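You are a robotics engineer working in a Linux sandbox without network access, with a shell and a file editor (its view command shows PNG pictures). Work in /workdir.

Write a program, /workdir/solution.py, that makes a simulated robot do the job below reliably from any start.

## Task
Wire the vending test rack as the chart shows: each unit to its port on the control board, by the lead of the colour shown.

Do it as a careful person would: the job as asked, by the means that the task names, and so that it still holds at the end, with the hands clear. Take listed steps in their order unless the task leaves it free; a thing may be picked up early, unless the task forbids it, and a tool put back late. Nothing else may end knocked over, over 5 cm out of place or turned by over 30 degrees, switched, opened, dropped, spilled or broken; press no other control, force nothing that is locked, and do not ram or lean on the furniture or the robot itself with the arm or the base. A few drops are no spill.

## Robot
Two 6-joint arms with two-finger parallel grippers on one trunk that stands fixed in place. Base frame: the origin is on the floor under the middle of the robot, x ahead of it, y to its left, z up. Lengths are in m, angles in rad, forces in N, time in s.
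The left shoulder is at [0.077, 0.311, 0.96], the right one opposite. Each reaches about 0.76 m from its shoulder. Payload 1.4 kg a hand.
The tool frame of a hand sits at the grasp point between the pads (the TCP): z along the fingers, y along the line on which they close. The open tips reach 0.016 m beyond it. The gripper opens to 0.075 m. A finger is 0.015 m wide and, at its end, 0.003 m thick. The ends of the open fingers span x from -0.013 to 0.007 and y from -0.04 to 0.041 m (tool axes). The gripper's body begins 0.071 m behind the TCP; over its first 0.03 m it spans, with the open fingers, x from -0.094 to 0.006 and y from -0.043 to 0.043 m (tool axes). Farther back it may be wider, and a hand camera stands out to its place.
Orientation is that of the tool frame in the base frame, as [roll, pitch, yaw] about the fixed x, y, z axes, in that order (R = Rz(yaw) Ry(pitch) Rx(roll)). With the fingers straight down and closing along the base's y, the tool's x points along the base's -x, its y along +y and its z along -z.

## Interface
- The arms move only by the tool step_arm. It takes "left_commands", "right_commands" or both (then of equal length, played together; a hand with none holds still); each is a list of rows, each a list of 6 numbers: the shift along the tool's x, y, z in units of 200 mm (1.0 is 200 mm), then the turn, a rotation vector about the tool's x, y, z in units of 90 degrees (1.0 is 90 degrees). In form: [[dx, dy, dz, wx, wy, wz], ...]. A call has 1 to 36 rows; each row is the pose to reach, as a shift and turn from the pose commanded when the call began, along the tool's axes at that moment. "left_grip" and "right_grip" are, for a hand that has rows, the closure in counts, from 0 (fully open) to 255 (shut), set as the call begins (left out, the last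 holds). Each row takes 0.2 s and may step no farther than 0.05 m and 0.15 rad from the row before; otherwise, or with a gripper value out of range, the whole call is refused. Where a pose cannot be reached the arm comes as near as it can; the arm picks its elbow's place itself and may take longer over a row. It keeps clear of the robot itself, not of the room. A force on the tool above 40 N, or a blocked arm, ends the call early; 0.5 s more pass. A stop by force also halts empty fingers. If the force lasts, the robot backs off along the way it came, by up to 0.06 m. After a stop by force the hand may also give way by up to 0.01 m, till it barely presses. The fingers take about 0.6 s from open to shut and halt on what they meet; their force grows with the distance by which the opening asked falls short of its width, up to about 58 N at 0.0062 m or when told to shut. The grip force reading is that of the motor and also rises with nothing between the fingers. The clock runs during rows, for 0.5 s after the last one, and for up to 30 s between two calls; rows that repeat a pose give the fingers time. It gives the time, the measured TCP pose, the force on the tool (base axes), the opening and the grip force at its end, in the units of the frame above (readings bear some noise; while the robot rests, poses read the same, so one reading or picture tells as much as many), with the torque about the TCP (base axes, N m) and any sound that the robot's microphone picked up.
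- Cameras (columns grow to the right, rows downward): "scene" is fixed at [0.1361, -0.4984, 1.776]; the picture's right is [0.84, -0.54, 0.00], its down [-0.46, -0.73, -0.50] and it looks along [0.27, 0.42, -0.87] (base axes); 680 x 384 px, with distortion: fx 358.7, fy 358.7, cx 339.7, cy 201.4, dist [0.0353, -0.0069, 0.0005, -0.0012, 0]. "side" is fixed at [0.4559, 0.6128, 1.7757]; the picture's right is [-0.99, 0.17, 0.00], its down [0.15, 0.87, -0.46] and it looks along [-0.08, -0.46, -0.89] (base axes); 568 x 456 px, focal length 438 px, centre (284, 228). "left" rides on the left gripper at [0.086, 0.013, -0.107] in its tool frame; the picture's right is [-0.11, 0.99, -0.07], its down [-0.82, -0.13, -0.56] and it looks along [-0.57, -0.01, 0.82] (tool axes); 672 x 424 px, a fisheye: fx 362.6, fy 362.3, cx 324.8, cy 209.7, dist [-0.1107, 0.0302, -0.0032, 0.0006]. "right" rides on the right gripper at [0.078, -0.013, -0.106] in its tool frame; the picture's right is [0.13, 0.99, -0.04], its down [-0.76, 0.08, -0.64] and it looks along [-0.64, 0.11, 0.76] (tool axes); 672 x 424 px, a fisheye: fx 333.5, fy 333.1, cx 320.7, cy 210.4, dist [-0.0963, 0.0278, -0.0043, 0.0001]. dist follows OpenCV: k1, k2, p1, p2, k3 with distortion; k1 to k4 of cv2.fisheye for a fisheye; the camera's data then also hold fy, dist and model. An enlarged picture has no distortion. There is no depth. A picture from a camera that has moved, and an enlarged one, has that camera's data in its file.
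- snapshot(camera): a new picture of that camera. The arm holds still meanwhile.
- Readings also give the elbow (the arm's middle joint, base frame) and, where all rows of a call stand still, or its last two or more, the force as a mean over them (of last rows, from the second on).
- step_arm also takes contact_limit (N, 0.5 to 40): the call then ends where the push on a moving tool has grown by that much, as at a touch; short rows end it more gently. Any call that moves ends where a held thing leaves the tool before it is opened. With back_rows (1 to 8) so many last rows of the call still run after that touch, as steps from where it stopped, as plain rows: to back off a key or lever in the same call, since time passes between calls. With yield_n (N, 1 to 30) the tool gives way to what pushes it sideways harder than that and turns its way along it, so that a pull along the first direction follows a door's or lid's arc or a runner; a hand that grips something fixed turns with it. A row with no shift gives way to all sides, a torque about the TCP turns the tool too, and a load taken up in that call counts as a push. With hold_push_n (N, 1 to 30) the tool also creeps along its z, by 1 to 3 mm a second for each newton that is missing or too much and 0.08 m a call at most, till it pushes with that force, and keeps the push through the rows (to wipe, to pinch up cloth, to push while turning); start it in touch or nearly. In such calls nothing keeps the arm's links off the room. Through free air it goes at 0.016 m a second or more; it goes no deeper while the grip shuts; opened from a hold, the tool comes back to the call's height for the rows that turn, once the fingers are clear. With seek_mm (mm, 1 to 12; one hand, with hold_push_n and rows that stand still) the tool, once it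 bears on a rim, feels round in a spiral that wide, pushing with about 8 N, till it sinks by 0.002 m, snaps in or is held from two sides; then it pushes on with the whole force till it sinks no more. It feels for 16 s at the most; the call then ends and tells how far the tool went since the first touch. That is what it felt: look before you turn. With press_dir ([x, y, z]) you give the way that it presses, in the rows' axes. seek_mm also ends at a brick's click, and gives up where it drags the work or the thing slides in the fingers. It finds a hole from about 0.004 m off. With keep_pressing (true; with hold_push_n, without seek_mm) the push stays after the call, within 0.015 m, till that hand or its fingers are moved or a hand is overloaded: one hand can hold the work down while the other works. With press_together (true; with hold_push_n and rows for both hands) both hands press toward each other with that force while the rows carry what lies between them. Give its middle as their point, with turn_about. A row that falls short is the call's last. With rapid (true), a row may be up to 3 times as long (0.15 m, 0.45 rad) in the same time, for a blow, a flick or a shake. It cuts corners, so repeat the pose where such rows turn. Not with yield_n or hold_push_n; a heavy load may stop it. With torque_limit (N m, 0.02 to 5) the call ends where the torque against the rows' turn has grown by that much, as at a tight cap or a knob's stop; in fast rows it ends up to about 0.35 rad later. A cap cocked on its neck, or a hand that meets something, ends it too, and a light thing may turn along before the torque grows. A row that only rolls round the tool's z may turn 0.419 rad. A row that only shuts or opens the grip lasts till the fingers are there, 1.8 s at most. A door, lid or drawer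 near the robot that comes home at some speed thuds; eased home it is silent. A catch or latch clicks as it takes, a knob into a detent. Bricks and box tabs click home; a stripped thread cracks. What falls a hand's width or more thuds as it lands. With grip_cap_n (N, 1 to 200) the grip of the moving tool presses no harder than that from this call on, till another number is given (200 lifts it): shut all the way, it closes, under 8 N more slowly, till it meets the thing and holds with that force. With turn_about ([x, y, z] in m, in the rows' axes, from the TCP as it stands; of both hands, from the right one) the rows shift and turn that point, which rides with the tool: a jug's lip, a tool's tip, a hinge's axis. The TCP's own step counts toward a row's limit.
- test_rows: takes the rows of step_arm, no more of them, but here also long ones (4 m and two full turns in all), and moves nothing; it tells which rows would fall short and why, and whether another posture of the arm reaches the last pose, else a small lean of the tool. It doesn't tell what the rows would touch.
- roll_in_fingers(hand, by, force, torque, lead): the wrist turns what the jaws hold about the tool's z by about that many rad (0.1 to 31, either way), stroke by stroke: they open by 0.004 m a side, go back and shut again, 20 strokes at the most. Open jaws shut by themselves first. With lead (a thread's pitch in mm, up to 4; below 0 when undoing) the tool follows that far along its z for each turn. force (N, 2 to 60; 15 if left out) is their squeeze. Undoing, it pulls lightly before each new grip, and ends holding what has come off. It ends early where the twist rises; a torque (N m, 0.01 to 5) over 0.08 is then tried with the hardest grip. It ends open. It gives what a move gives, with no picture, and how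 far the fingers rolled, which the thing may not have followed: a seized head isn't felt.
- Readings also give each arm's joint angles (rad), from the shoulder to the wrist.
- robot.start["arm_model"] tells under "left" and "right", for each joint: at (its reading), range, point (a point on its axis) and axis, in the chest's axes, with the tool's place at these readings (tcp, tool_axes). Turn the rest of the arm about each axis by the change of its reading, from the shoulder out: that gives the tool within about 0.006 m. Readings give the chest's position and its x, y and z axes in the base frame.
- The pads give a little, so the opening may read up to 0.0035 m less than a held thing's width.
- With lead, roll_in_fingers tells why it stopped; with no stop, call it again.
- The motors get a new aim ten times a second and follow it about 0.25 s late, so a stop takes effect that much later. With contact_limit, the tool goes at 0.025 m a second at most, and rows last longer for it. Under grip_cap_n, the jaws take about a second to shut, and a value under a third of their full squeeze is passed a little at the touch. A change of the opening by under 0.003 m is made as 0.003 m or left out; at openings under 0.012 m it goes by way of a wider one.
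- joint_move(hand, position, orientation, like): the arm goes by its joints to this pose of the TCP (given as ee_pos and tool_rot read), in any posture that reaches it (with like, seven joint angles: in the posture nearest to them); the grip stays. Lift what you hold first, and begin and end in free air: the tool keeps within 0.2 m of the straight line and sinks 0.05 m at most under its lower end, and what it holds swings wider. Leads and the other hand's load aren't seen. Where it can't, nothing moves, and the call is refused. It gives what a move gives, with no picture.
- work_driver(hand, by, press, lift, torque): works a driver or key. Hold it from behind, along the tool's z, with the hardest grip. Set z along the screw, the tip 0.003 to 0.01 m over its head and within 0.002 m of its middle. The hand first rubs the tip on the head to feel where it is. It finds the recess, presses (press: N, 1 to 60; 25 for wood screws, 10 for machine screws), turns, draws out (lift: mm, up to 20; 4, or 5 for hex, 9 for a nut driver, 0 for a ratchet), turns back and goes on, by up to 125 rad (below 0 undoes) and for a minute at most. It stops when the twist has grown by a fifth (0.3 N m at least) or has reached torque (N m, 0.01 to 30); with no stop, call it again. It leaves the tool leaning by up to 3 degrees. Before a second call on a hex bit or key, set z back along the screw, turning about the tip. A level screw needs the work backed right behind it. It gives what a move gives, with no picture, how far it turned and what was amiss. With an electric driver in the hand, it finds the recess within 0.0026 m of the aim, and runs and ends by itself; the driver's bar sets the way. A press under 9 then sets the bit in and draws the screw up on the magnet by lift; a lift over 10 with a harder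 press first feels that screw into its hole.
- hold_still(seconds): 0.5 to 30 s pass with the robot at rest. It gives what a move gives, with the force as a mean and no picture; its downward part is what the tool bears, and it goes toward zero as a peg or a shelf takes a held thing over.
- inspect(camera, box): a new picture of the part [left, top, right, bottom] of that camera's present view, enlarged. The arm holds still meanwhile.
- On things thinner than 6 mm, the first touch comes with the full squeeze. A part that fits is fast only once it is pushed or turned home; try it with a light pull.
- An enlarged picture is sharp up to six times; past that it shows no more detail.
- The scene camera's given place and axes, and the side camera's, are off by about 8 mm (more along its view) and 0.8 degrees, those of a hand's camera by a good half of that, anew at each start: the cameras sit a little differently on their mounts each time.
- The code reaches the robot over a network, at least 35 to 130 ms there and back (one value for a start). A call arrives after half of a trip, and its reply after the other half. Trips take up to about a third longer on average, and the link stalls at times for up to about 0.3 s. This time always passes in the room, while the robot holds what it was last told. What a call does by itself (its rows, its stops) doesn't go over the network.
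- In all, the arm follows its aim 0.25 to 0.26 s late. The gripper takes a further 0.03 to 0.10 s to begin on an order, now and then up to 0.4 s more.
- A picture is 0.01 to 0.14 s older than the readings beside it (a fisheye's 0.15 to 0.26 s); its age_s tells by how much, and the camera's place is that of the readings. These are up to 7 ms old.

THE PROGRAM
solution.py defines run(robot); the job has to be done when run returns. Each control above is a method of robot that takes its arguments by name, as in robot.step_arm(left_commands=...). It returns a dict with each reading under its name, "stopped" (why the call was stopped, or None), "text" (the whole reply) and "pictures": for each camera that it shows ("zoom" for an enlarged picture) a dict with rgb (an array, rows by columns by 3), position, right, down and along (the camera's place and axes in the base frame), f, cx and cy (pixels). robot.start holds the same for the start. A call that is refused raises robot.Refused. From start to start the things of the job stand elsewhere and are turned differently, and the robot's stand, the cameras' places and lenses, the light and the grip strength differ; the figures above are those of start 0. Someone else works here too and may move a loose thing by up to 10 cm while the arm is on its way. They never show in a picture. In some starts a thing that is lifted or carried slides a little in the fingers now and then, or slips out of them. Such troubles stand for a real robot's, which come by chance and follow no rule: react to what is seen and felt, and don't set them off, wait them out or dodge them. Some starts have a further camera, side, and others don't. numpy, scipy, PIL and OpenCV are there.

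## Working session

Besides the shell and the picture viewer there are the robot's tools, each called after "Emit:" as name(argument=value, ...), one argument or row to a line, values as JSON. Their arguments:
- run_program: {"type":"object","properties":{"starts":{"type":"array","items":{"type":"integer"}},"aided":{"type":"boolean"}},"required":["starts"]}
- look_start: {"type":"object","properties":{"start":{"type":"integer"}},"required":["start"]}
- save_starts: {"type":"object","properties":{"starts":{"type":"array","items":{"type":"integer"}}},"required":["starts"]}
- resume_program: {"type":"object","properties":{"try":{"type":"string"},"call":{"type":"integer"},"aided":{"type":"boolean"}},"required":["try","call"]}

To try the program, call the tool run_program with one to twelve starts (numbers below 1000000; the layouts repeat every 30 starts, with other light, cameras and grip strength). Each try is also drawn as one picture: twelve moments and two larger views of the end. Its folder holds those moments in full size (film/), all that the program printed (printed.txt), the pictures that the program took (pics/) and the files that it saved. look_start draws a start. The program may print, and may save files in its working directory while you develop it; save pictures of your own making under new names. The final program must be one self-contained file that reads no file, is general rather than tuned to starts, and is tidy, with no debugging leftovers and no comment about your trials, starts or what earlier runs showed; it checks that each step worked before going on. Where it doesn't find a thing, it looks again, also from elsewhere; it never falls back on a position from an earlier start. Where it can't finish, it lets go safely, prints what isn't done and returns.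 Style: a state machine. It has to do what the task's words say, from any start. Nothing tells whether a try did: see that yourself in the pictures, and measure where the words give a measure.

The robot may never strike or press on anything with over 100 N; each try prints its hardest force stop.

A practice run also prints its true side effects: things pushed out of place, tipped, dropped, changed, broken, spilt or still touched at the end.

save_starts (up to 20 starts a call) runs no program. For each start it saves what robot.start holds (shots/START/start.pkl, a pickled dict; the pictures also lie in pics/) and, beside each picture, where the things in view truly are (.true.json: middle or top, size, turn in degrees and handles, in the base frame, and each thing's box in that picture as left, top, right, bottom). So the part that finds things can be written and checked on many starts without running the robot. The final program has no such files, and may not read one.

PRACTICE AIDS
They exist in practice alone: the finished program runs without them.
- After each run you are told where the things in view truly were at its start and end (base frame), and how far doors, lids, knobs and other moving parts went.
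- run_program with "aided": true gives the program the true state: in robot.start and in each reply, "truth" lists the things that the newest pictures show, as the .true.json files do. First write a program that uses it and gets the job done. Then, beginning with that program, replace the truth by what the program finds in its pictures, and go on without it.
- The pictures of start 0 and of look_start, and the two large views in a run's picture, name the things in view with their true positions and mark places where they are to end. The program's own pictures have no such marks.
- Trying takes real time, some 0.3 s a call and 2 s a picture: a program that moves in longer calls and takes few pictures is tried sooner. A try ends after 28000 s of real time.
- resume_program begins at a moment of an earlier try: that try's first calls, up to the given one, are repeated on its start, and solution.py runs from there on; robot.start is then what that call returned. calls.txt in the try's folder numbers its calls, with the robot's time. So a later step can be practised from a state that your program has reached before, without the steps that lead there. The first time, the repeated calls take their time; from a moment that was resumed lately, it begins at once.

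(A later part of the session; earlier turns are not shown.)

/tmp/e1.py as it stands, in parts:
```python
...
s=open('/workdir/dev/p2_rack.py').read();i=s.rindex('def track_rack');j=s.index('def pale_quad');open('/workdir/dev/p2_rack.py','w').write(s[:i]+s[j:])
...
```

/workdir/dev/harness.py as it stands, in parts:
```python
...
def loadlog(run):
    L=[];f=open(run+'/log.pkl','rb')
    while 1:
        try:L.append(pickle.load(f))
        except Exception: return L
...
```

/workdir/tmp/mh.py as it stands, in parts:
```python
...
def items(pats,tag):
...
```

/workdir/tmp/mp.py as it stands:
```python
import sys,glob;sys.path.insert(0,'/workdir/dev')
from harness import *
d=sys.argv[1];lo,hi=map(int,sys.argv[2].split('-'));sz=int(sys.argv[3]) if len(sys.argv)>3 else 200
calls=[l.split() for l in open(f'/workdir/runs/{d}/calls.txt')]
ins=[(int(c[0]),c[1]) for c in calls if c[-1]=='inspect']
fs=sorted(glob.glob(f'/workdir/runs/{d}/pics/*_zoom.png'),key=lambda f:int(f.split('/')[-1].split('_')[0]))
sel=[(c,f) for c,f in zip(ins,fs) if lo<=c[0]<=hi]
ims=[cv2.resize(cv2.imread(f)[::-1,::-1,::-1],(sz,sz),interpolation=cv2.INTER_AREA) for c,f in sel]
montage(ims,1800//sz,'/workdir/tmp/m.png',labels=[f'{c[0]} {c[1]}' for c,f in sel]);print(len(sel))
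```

View /workdir/tmp/m.png

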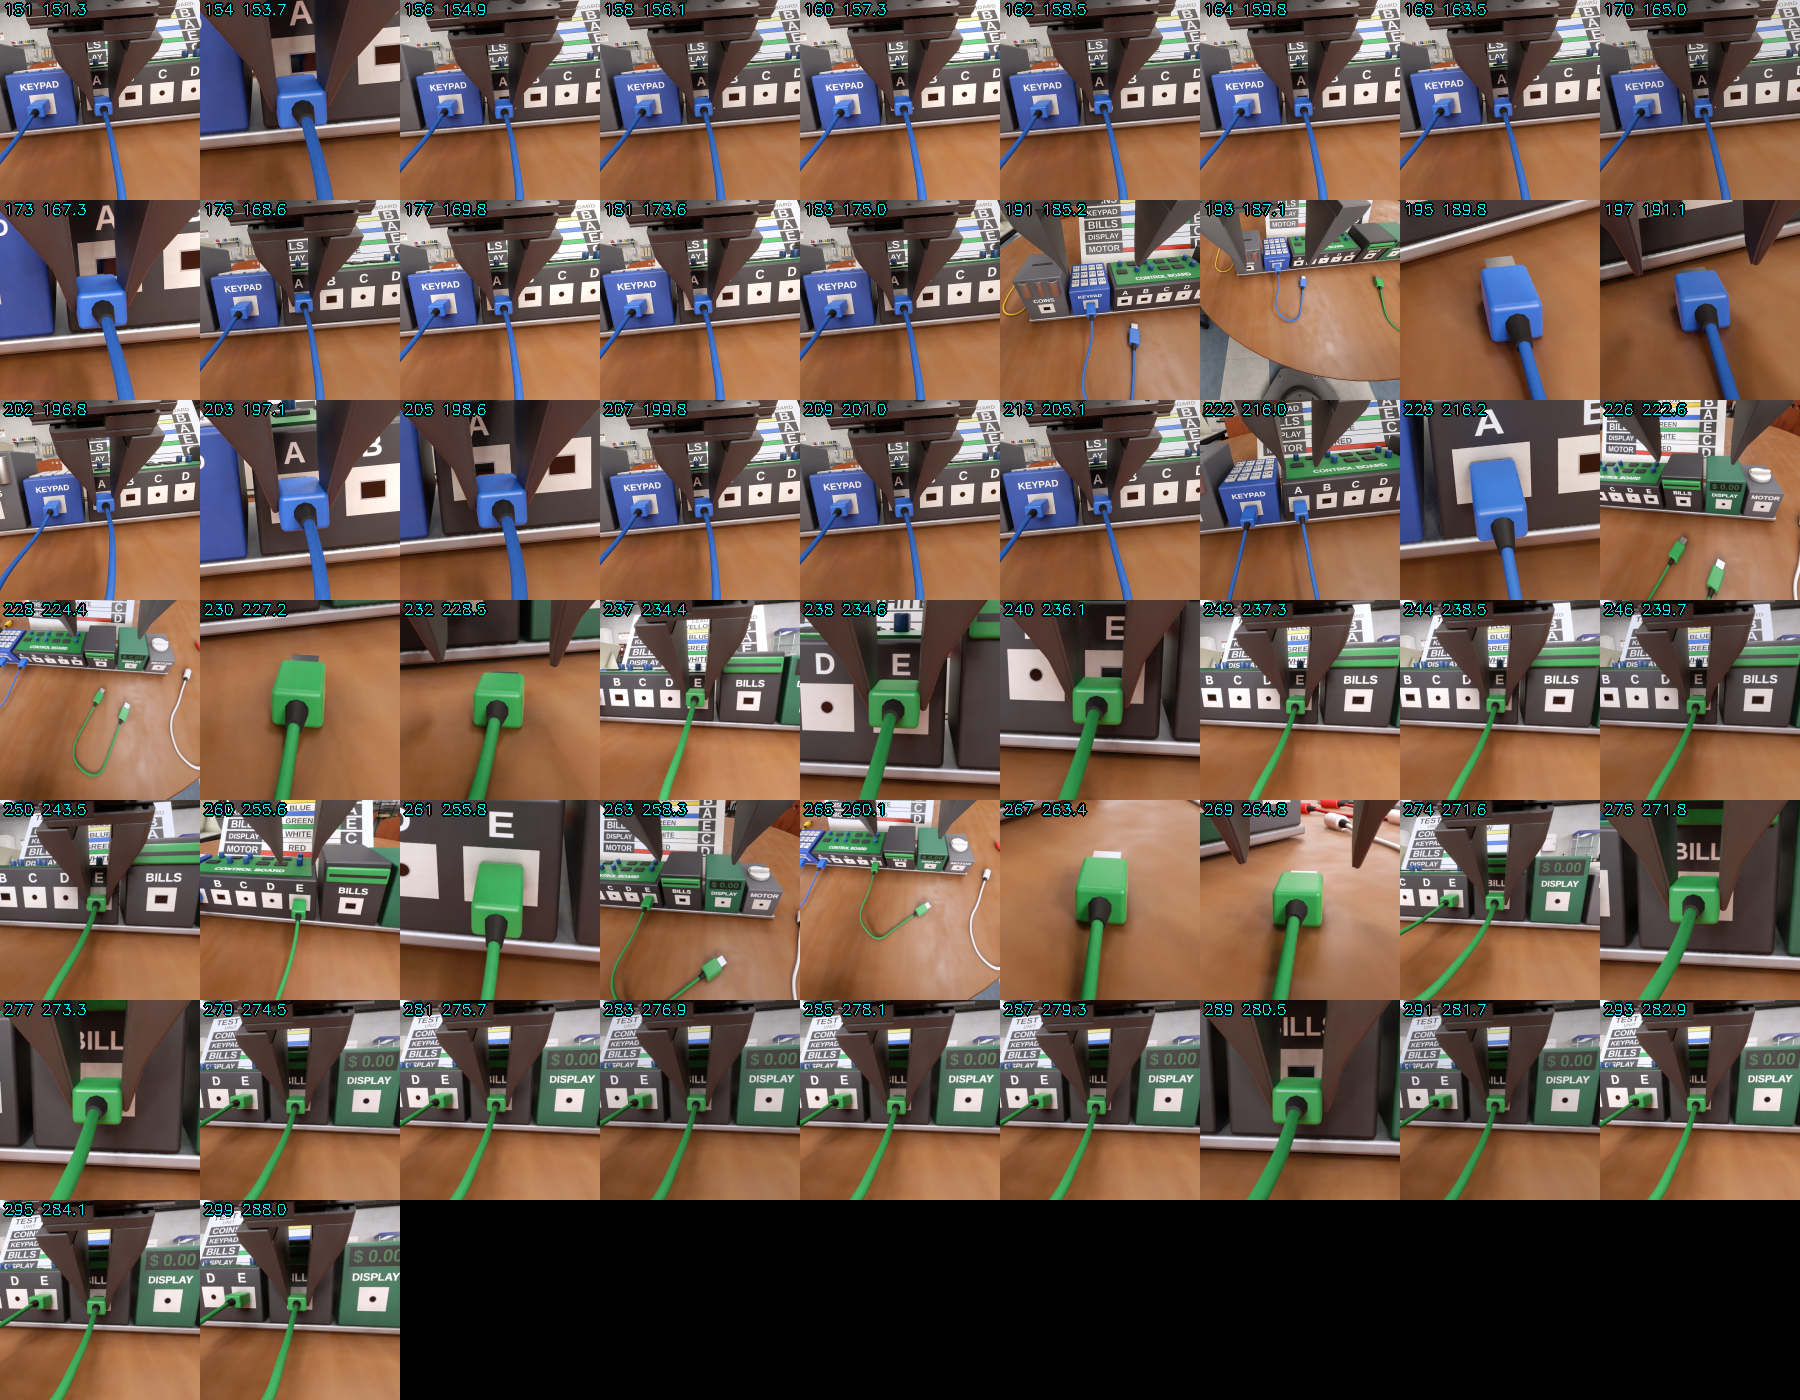

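```bash
cd /workdir && python tmp/mp.py 080_start387 298-316 440 && cp tmp/m.png tmp/m1.png && python tmp/mp.py 080_start387 612-626 440 && python -c "
import cv2,numpy as np
a,b=cv2.imread('tmp/m1.png'),cv2.imread('tmp/m.png');cv2.imwrite('tmp/m.png',np.vstack([a[:440],b[:880]]))"; sed -n 295,316p runs/080_start387/calls.txt | awk '{printf "%s:%s%s ", $1,$2,substr($4,1,1)}'
```

```text
6
10
295:284.1i 296:285.5s 297:286.7s 298:287.9s 299:288.0i 300:289.3s 301:290.6s 302:291.8s 303:293.0s 304:294.1s 305:295.5s 306:296.9s 307:298.6s 308:298.6i 309:298.9i 310:301.5s 311:305.3s 312:305.4i 313:308.0s 314:308.0i 315:310.9s 316:311.0i 
```

View /workdir/tmp/m.png

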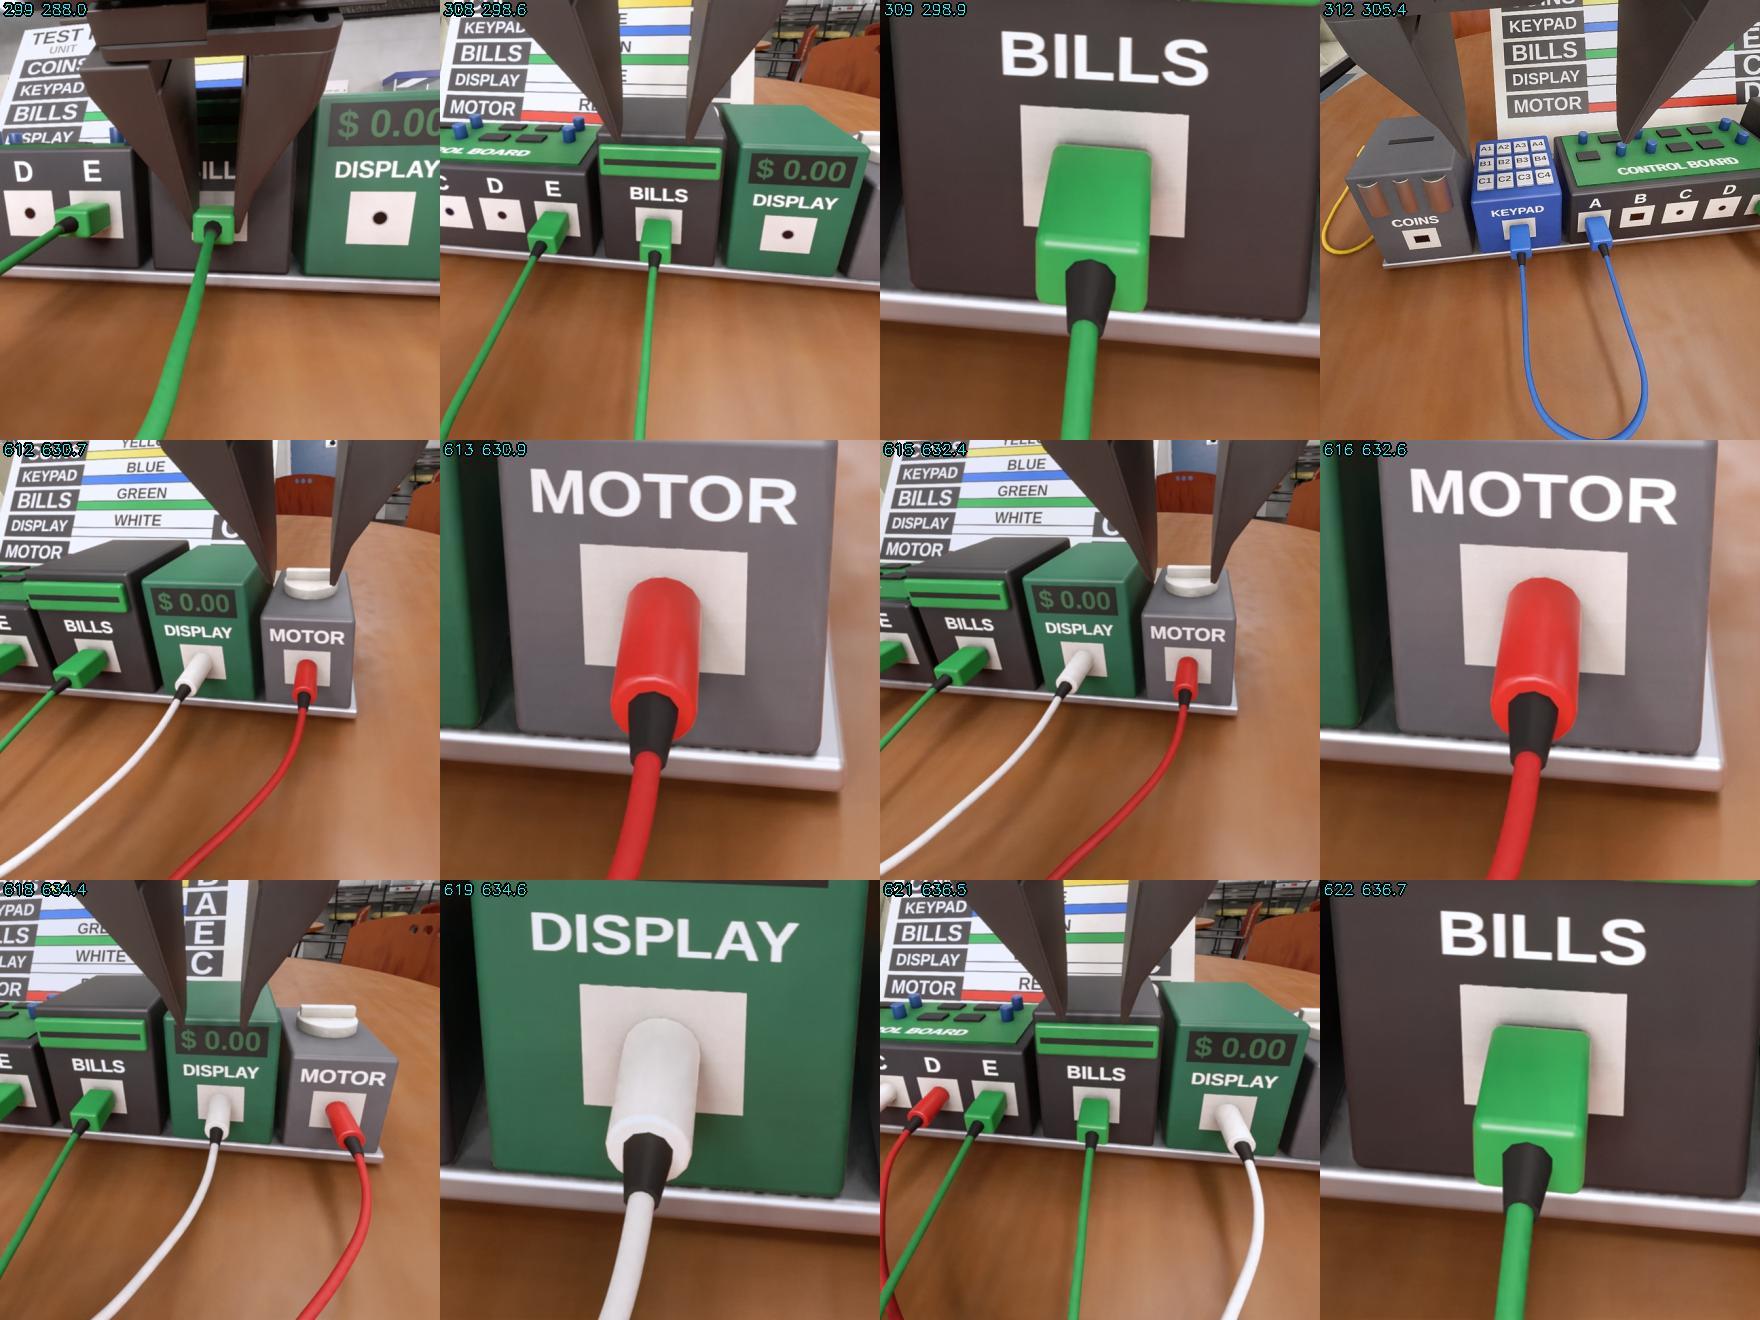

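```bash
cd /workdir && cat > tmp/is.py <<'E'
import sys,glob,re,collections,numpy as np
D=collections.defaultdict(list)
for f in sorted(sum([glob.glob(f'runs/{r}_*/out.txt') for r in sys.argv[1:]],[])):
    sock=None;row=collections.defaultdict(list)
    for l in open(f):
        m=re.match(r'\[\d+\].* CHECK \w+ (\w+)',l)
        if m:sock=m[1]
        m=re.match(r'\s+in_socket \[\s*(-?[\d.]+)',l)
        if m:row[sock].append(float(m[1]));D[sock].append(float(m[1]))
    print(f[5:-8],' '.join(f"{k[:2]}:{'/'.join('%.1f'%(x+13) for x in v)}" for k,v in row.items()))
E
python tmp/is.py 028 030 031 035 036 076 079
```

```text
028_start13 KE:0.6/0.1 A:0.2/-0.3 E:-0.1/0.1 BI:-0.8/-1.1 B:-0.6/-1.0 CO:0.3/-0.1 D:0.9/0.7 MO:0.4/0.5
028_start16 KE:-0.1/-0.3 A:0.1/-0.2 E:-0.5/-0.8 BI:-1.3/-1.3 B:-0.2/-0.2 CO:-0.5/-0.6 C:-0.2/-0.3 DI:0.9/0.3 D:0.2/0.7 MO:0.6/0.5
028_start18 KE:0.3/0.0 A:0.1/0.0 E:0.3/0.0 BI:0.2/0.0 B:0.2/-0.1 CO:0.1/0.1 C:1.6/-0.1 DI:1.7/0.8 D:1.2/1.1 MO:1.6/1.7
028_start20 KE:0.6/0.1 A:-0.5/0.1 E:0.3/1.3 BI:0.4/-0.1 B:-1.2/-1.1 CO:-0.3/-0.5 C:2.6/1.9 DI:1.2/0.9 D:3.0/3.0
028_start22 KE:-0.4/0.0 A:-0.6/-0.7 BI:-0.3/0.0 E:-0.9/-0.5 B:0.1/-0.1 CO:0.1/-0.1 C:0.5/-1.0 DI:1.1/1.2 D:0.6/0.7 MO:0.8/0.9
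028_start23 KE:0.5/-0.1 A:0.2/-0.3 E:0.3/0.0 BI:0.4/0.2 B:0.5/0.3 CO:-0.5/-0.5 C:1.0/0.7 DI:0.5/0.0 D:0.2/0.4 MO:1.2/1.0
028_start24 KE:0.8/-0.3 A:-0.1/-0.6 E:-0.5/-0.2 BI:-0.9/-1.3 B:-0.4/-1.1 CO:0.6/1.6 C:1.6/0.5 DI:1.0/0.4 MO:1.6/0.8 D:1.1/1.3
028_start25 KE:0.1/-0.3 A:0.3/-0.1 BI:0.1/0.6 E:0.1/-0.1 B:0.1/0.1 CO:-0.2/-0.7 DI:1.1/0.7 C:1.3/1.0 D:0.9/0.9 MO:1.1/1.1
028_start28 KE:0.4/0.0 A:0.8/-0.1 BI:0.3/-0.4 E:0.1/-1.5 B:0.1/0.2 CO:-0.3/-0.8 C:0.4/0.4 DI:0.6/-0.1 MO:0.7/0.8 D:0.7/0.5
028_start3 KE:0.3/0.0 A:0.2/0.0 BI:0.2/-0.1 E:-0.4/-0.5 B:-0.6/-0.4 DI:0.2/-0.7 C:0.5/0.6 D:0.7/0.6 MO:1.1/1.2
028_start6 KE:0.3/-0.1 A:0.4/0.0 E:0.2/1.2 BI:-0.2/-0.2 B:0.1/0.0 CO:0.4/0.1 D:0.8/0.8 MO:1.2/0.7
028_start8 KE:-0.6/-1.9 A:0.4/-0.7 E:0.1/-0.5 BI:-0.1/-1.0 B:-1.1/-1.6 CO:-0.7/0.5 C:-0.1/-0.6 DI:0.1/0.0 D:-0.2/-0.3 MO:0.1/-0.1
030_start11 
030_start13 
030_start3 
030_start6 
031_start3 
031_start36 
031_start43 
031_start6 
035_start3 
035_start38 
035_start6 
035_start70 
036_start38 
036_start6 
036_start70 
076_start1 KE:0.7 A:-0.2 E:0.2 BI:0.1 B:0.6 CO:0.2 C:0.5 DI:0.2
076_start362 KE:0.3/0.1 A:-0.9/-1.1 E:-0.4/-0.1 BI:0.2/0.2 B:0.3/0.3 CO:0.3/0.2 C:0.5/0.5 DI:0.8/0.8 D:1.6/0.5 MO:1.1/1.1
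076_start38 KE:0.1/-0.9 A:0.0/-0.8 E:0.0/-1.3 BI:-1.2/-2.4 B:-0.8/-0.8 CO:-0.6/-0.5 C:0.0/-0.2 DI:-1.0/-1.2 D:-0.4/-0.2 MO:-0.5/-0.5
076_start68 KE:-0.2/-1.6 A:-0.3/-2.5 E:0.1/-1.1 BI:-0.1/-1.2 B:-1.0/-1.2 CO:-2.3/-2.4 C:0.9/-0.5 DI:-0.4/-0.7 D:-0.7/-0.4 MO:-0.3/-0.1
079_start1 KE:0.6/0.0 A:0.2/-0.2 E:-0.2/0.1 BI:0.0/-0.1 B:0.3/0.2 CO:-0.1/1.5 C:0.6/-0.3 DI:0.9/0.6 D:0.5/0.2 MO:1.0/0.8
079_start112 KE:0.6/0.0 A:0.2/-0.1 BI:0.2/-0.3 E:0.5/0.0 B:-0.1/-0.3 CO:0.3/0.2 C:0.8/0.6 DI:-0.3/-0.9 D:1.1/0.9 MO:0.6/0.7
079_start382 KE:-0.7/-1.2 A:-1.1/-1.3 BI:0.2/0.3 E:0.3/-0.1 B:0.4/0.3 CO:-0.4/-1.3 C:0.8/0.6 DI:1.5/0.7 D:1.1/0.9 MO:-1.5/0.0
079_start82 KE:0.0/-0.8 A:0.4/-1.3 BI:-0.8/-1.1 E:0.3/-0.3 B:0.6/0.0 CO:0.7/0.2 C:0.6/-0.4 DI:1.1/0.6 D:1.0/0.9 MO:1.0/1.2
```

```bash
cd /workdir && cat > tmp/seat2.py <<'E'
import sys,glob;sys.path.insert(0,'/workdir/dev')
from harness import *
S=core.SOCKETS;names=sorted(S,key=lambda k:-S[k]);print(names)
Y=np.array([S[k] for k in names])*1e3;X=np.array([-1.25*(k in core.ROUND_SOCKETS) for k in names])
R_=[]
for d in sorted(sum([glob.glob(f'runs/{r}_*') for r in sys.argv[1:]],[])):
    if not os.path.exists(d+'/log.pkl'):continue
    L=loadlog(d);T=None
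    for e in L[::-1][:60]:
        t=[u for u in e[3].get('truth') or [] if 'plug' in u['name']]
        if len(t)==10:T=t;break
    if not T:continue
    P=np.array([u['middle'] for u in T])*1e3
    if np.ptp(P[:,2])>5:continue
    P=P[np.argsort(-P[:,1]),:2];M=np.c_[X,Y]
    a,b=M-M.mean(0),P-P.mean(0);t=np.arctan2((a[:,0]*b[:,1]-a[:,1]*b[:,0]).sum(),(a*b).sum())
    R=np.array([[np.cos(t),-np.sin(t)],[np.sin(t),np.cos(t)]]);r=b@R-a;R_.append(r[:,0])
    print(d[5:].ljust(14),np.round(r[:,0],1))
print(np.round(np.mean(R_,0),1));print(T[0])
E
python tmp/seat2.py 028 076 079; grep -B22 -A4 "CHECK yellow COINS" runs/076_start68/out.txt | head -40 | cut -c1-200
```

```text
['COINS', 'KEYPAD', 'A', 'B', 'C', 'D', 'E', 'BILLS', 'DISPLAY', 'MOTOR']
      press None F 6  read [-8.3  0.1  0.6] enc [-21.  268.3  48. ] rpy[ 0.1 -0.2  0.2] w 0.0171
      sight_rack True [-25.3 270.1  46.7] rpy[ 0.1 -0.2  0.7]
      press None F 9  read [-11.7   0.5   1. ] enc [-24.  269.9  47.5] rpy[0.  0.1 0.5] w 0.0171
      sight_rack True [-26.2 270.5  46.9] rpy[0.1 0.1 0.8]
      press None F 0  read [ 3.6  0.8 -0.6] enc [-29.1 267.3  44.1] rpy[0.2 0.5 0.3] w 0.0171
[378] t=417 rt=713 BACK_OUT yellow COINS 
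[379] t=418 rt=716 ALIGN yellow COINS 
      measure_hold True w 0.0171 [-8.9 -0.8  9.5] rpy[ 179.7   39.9 -180. ]
      sight_rack True [-29.2 264.1  50.3] rpy[ 0.  -0.5 -0.2]
      sight_rack True [-29.1 263.1  44.9] rpy[-0.2  0.2 -0.4]
      sight_rack True [-28.1 266.1  44.9] rpy[-0.2 -0.  -0.1]
[386] t=421 rt=729 ENTER yellow COINS ([-26.6 264.7  44. ] rpy[0. 0. 0.], [-12.2  65.9  45. ] rpy[ 0.  0. -1.])
      press None F 3  read [-0.5 -0.4  0.2] enc [-22.2 266.4  46.4] rpy[-0.1  0.1  0.2] w 0.0171
      press None F 6  read [-2.6  0.6 -0.2] enc [-17.7 266.8  46.6] rpy[-0.2 -0.3  0.1] w 0.0171
      sight_rack True [-15.  266.1  44.6] rpy[-0.1 -0.4 -0.7]
[390] t=425 rt=738 PUSH yellow COINS 
      press None F 10  read [-12.7   0.5   1.4] enc [-12.3 265.9  45.2] rpy[-0.2 -0.4 -0.2] w 0.0171
      !! left None snap [-18.1 265.2  55.2] rpy[179.8  40.4 180. ] [-11.9   0.6  -2.9]
      press None F 12 snap read [-11.9   0.6  -2.9] enc [ -9.1 266.   45.8] rpy[-0.1 -0.5 -0.1] w 0.0171
      press None F 3 snap read [-4.4  0.4 -0.3] enc [-11.  265.4  43.8] rpy[ 0.   0.5 -0.1] w 0.0171
      press None F -2 snap read [ 5.3 -0.3  0.6] enc [-11.8 266.1  42.8] rpy[ 0.   0.5 -0.1] w 0.0171
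      press None F 0 snap read [-0.3  1.3 -0.9] enc [-11.6 265.6  43.2] rpy[ 0.   0.1 -0.1] w 0.0171
[397] t=433 rt=755 CHECK yellow COINS ([-12.7 266.9  45. ] rpy[0. 0. 1.], [-12.2  65.9  45. ] rpy[ 0.  0. -1.])
      sight_rack True W [542.2  27.  725.6] rpy[ 0.  -0.  -1.2]
      in_socket [-15.3 267.1  45. ] rpy[0.2 0.8 1.1] 
[400] t=435 rt=759 CHOOSE_LEAD yellow COINS ([-12.7 266.9  45. ] rpy[0. 0. 1.], [-12.2  65.9  45. ] rpy[ 0.  0. -1.])
[401] t=438 rt=761 LOCATE white COINS 
--
      in_socket [-14.1 -55.7  45. ] rpy[-0.1  0.4 -0.3] 
[722] t=800 rt=1581 CHOOSE_LEAD green E ([-12.  -57.1  45. ] rpy[0. 0. 0.], [ -11.8 -127.1   45. ] rpy[0. 0. 0.])
[722] t=800 rt=1581 CHECK red D ([-13.7 -16.1  45. ] rpy[0. 0. 1.], [ -14.1 -280.2   45. ] rpy[0. 0. 0.])
      sight_rack True W [560.8  23.7 725.3] rpy[ 0.   0.1 -0.7]
      in_socket [-13.4 -15.2  45. ] rpy[-0.1 -0.9  0.5] 
[725] t=802 rt=1585 CHOOSE_LEAD red D ([-13.7 -16.1  45. ] rpy[0. 0. 1.], [ -14.1 -280.2   45. ] rpy[0. 0. 0.])
[725] t=802 rt=1585 CHECK white C ([-13.4  24.9  45. ] rpy[-0.  1.  1.], [ -14.4 -208.2   45. ] rpy[0. 0. 0.])
      sight_rack True W [560.7  23.8 725.6] rpy[ 0.   0.1 -0.7]
      in_socket [-13.5  25.7  45. ] rpy[ 0.1 -1.2  0.4] 
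[728] t=804 rt=1589 CHOOSE_LEAD white C ([-13.4  24.9  45. ] rpy[-0.  1.  1.], [ -14.4 -208.2   45. ] rpy[0. 0. 0.])
[729] t=808 rt=1592 CHECK yellow B ([-12.7 266.9  45. ] rpy[0. 0. 1.], [-12.2  66.9  45. ] rpy[ 0.  0. -2.])
      sight_rack True W [542.5  25.2 724.5] rpy[ 0.  -0.  -1.2]Traceback (most recent call last):
  File "/workdir/tmp/seat2.py", line 13, in <module>
    P=np.array([u['middle'] for u in T])*1e3
                ~^^^^^^^^^^
KeyError: 'middle'
```

```bash
cd /workdir && sed -n '/def true_plugs/,/^def /p' dev/exp.py; python - <<'E'
import sys;sys.path.insert(0,'/workdir/dev')
from harness import *
L=loadlog('runs/079_start82')
for e in L[::-1]:
    if e[3].get('truth'): print(e[3]['truth'][:3]);break
E
```

```text
def true_plugs(tr,col,R):
    out=[]
    for t in tr:
        if t['name']==col+' plug':
            out.append(inv(R)@level(t['centre'],(t['yaw']+90)*DEG)@pose(rotation=rot([0,(t['tilt']-90)*DEG,0])))
    return sorted(out,key=lambda T:-T[1,3])
def settle(a,T,n=2):
[{'name': 'yellow lead', 'centre': [0.41, 0.12, 0.774], 'corners': [[0.44, 0.01, 0.789], [0.462, 0.001, 0.792], [0.472, 0.2, 0.793], [0.377, 0.177, 0.75]], 'top_z': 0.793}, {'name': 'yellow plug', 'centre': [0.494, 0.2, 0.792], 'size': [0.018, 0.014, 0.049], 'yaw': -91.0, 'tilt': 90, 'foot_top_z': [0.785, 0.8]}, {'name': 'yellow plug', 'centre': [0.484, 0.0, 0.792], 'size': [0.018, 0.014, 0.049], 'yaw': -94.0, 'tilt': 90, 'foot_top_z': [0.785, 0.8]}]
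```

```bash
cd /workdir && sed -i "s/u\['middle'\]/u['centre']/" tmp/seat2.py && python tmp/seat2.py 023 028 076 079
```

```text
['COINS', 'KEYPAD', 'A', 'B', 'C', 'D', 'E', 'BILLS', 'DISPLAY', 'MOTOR']
076_start362   [ 0.7 -0.1 -1.2  0.7 -0.2 -0.3  0.3  0.2  0.   0.1]
076_start38    [-0.2 -0.1  0.4  0.3 -0.5  0.4  0.1 -0.4 -0.3  0.3]
076_start68    [-0.6  0.1  0.3  0.1  0.1 -0.1  0.4  0.7 -0.6 -0.3]
079_start1     [-0.2  0.2  0.1 -0.1 -0.1 -0.3  0.2  0.2  0.  -0.1]
079_start112   [-0.3  0.3 -0.   0.1 -0.5 -0.3  0.5  1.1 -1.4  0.4]
079_start382   [-0.5  0.  -0.4  0.6 -0.   0.1  0.8  0.4 -0.3 -0.6]
079_start82    [ 0.1 -0.4  0.1  0.1 -0.5  0.6  0.3 -0.2  0.1 -0.3]
[-0.1 -0.  -0.1  0.3 -0.2 -0.   0.4  0.3 -0.3 -0.1]
{'name': 'yellow plug', 'centre': [0.494, 0.2, 0.792], 'size': [0.018, 0.014, 0.049], 'yaw': -91.0, 'tilt': 90, 'foot_top_z': [0.785, 0.8]}
```

```bash
cd /workdir && cat > solution.py <<'E'
import numpy as np
from scipy.spatial.transform import Rotation
def run(robot):
    o=robot.start;print('heard',o.get('heard'),o['right_contact_force'],o['right_ee_pos'])
    robot.joint_move(hand='right',position=list(o['right_ee_pos']),orientation=list(o['right_tool_rot']))
    R=Rotation.from_euler('xyz',o['right_tool_rot']).as_matrix()
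    for k in range(4):
        row=list(R.T@[-.007,0,0]/.2)+[0,0,0]
        o=robot.step_arm(right_commands=[row]*3);s=robot.snapshot(camera='right')
        print(o['right_contact_force'],o['right_ee_pos'],o['right_width'],o.get('heard'),[t['centre'] for t in s.get('truth',[]) if t['name']=='green plug'])
E
```

```text
(no output)
```

Emit:
resume_program(
  try="080_start387",
  call=301,
  aided=true,
)

```text
start 387: the program ran to its end; ended at 296 s after 9 calls; force stops 0; side effects: vr green lead b is still touched; picture: runs/081_start387/film.png
truly, at the start (base frame, m): yellow lead middle [0.605, 0.262, 0.751]; yellow plug middle [0.708, 0.295, 0.756], turned -91.0 degrees; yellow plug middle [0.707, 0.225, 0.756], turned -91.0 degrees; blue lead middle [0.366, -0.018, 0.752]; blue plug middle [0.454, -0.018, 0.756], turned -113.0 degrees; blue plug middle [0.426, -0.082, 0.756], turned -113.0 degrees; green lead middle [0.34, -0.228, 0.752]; green plug middle [0.429, -0.231, 0.756], turned -115.0 degrees; green plug middle [0.399, -0.294, 0.756], turned -115.0 degrees; white lead middle [0.396, -0.446, 0.751]; white plug middle [0.506, -0.473, 0.756], turned -122.0 degrees; white plug middle [0.469, -0.533, 0.756], turned -122.0 degrees; red lead middle [0.491, -0.583, 0.751]; red plug middle [0.607, -0.549, 0.756], turned -90.0 degrees; red plug middle [0.606, -0.619, 0.756], turned -90.0 degrees
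truly, at the end (base frame, m): yellow lead middle [0.605, 0.262, 0.751]; yellow plug middle [0.708, 0.295, 0.756], turned -91.0 degrees; yellow plug middle [0.707, 0.225, 0.756], turned -91.0 degrees; blue lead middle [0.415, 0.039, 0.783]; blue plug middle [0.496, 0.072, 0.793], turned -92.0 degrees; blue plug middle [0.495, 0.002, 0.793], turned -91.0 degrees; green lead middle [0.41, -0.195, 0.782]; green plug middle [0.492, -0.162, 0.793], turned -91.0 degrees; green plug middle [0.488, -0.232, 0.793], turned -91.0 degrees; white lead middle [0.396, -0.446, 0.751]; white plug middle [0.506, -0.473, 0.756], turned -122.0 degrees; white plug middle [0.469, -0.533, 0.756], turned -122.0 degrees; red lead middle [0.491, -0.583, 0.751]; red plug middle [0.607, -0.549, 0.756], turned -90.0 degrees; red plug middle [0.606, -0.619, 0.756], turned -90.0 degrees; vending test rack middle [0.555, -0.106, 0.811], turned -91.0 degrees
heard snap [-6.6, -0.3, -1.0] [0.487, -0.2336, 0.8037]
[5.4, 1.3, -3.5] [0.4838, -0.2323, 0.8015] 0.0169 None [[0.494, -0.162, 0.793], [0.491, -0.232, 0.793]]
[8.6, 1.4, -6.9] [0.4832, -0.2317, 0.8011] 0.0169 None [[0.493, -0.162, 0.793], [0.491, -0.232, 0.793]]
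[14.2, 2.0, -10.9] [0.4825, -0.2314, 0.8008] 0.0171 None [[0.493, -0.162, 0.793], [0.491, -0.232, 0.793]]
[16.8, 1.1, -12.9] [0.4798, -0.2314, 0.8008] 0.0171 None [[0.492, -0.162, 0.793], [0.488, -0.232, 0.793]]
```

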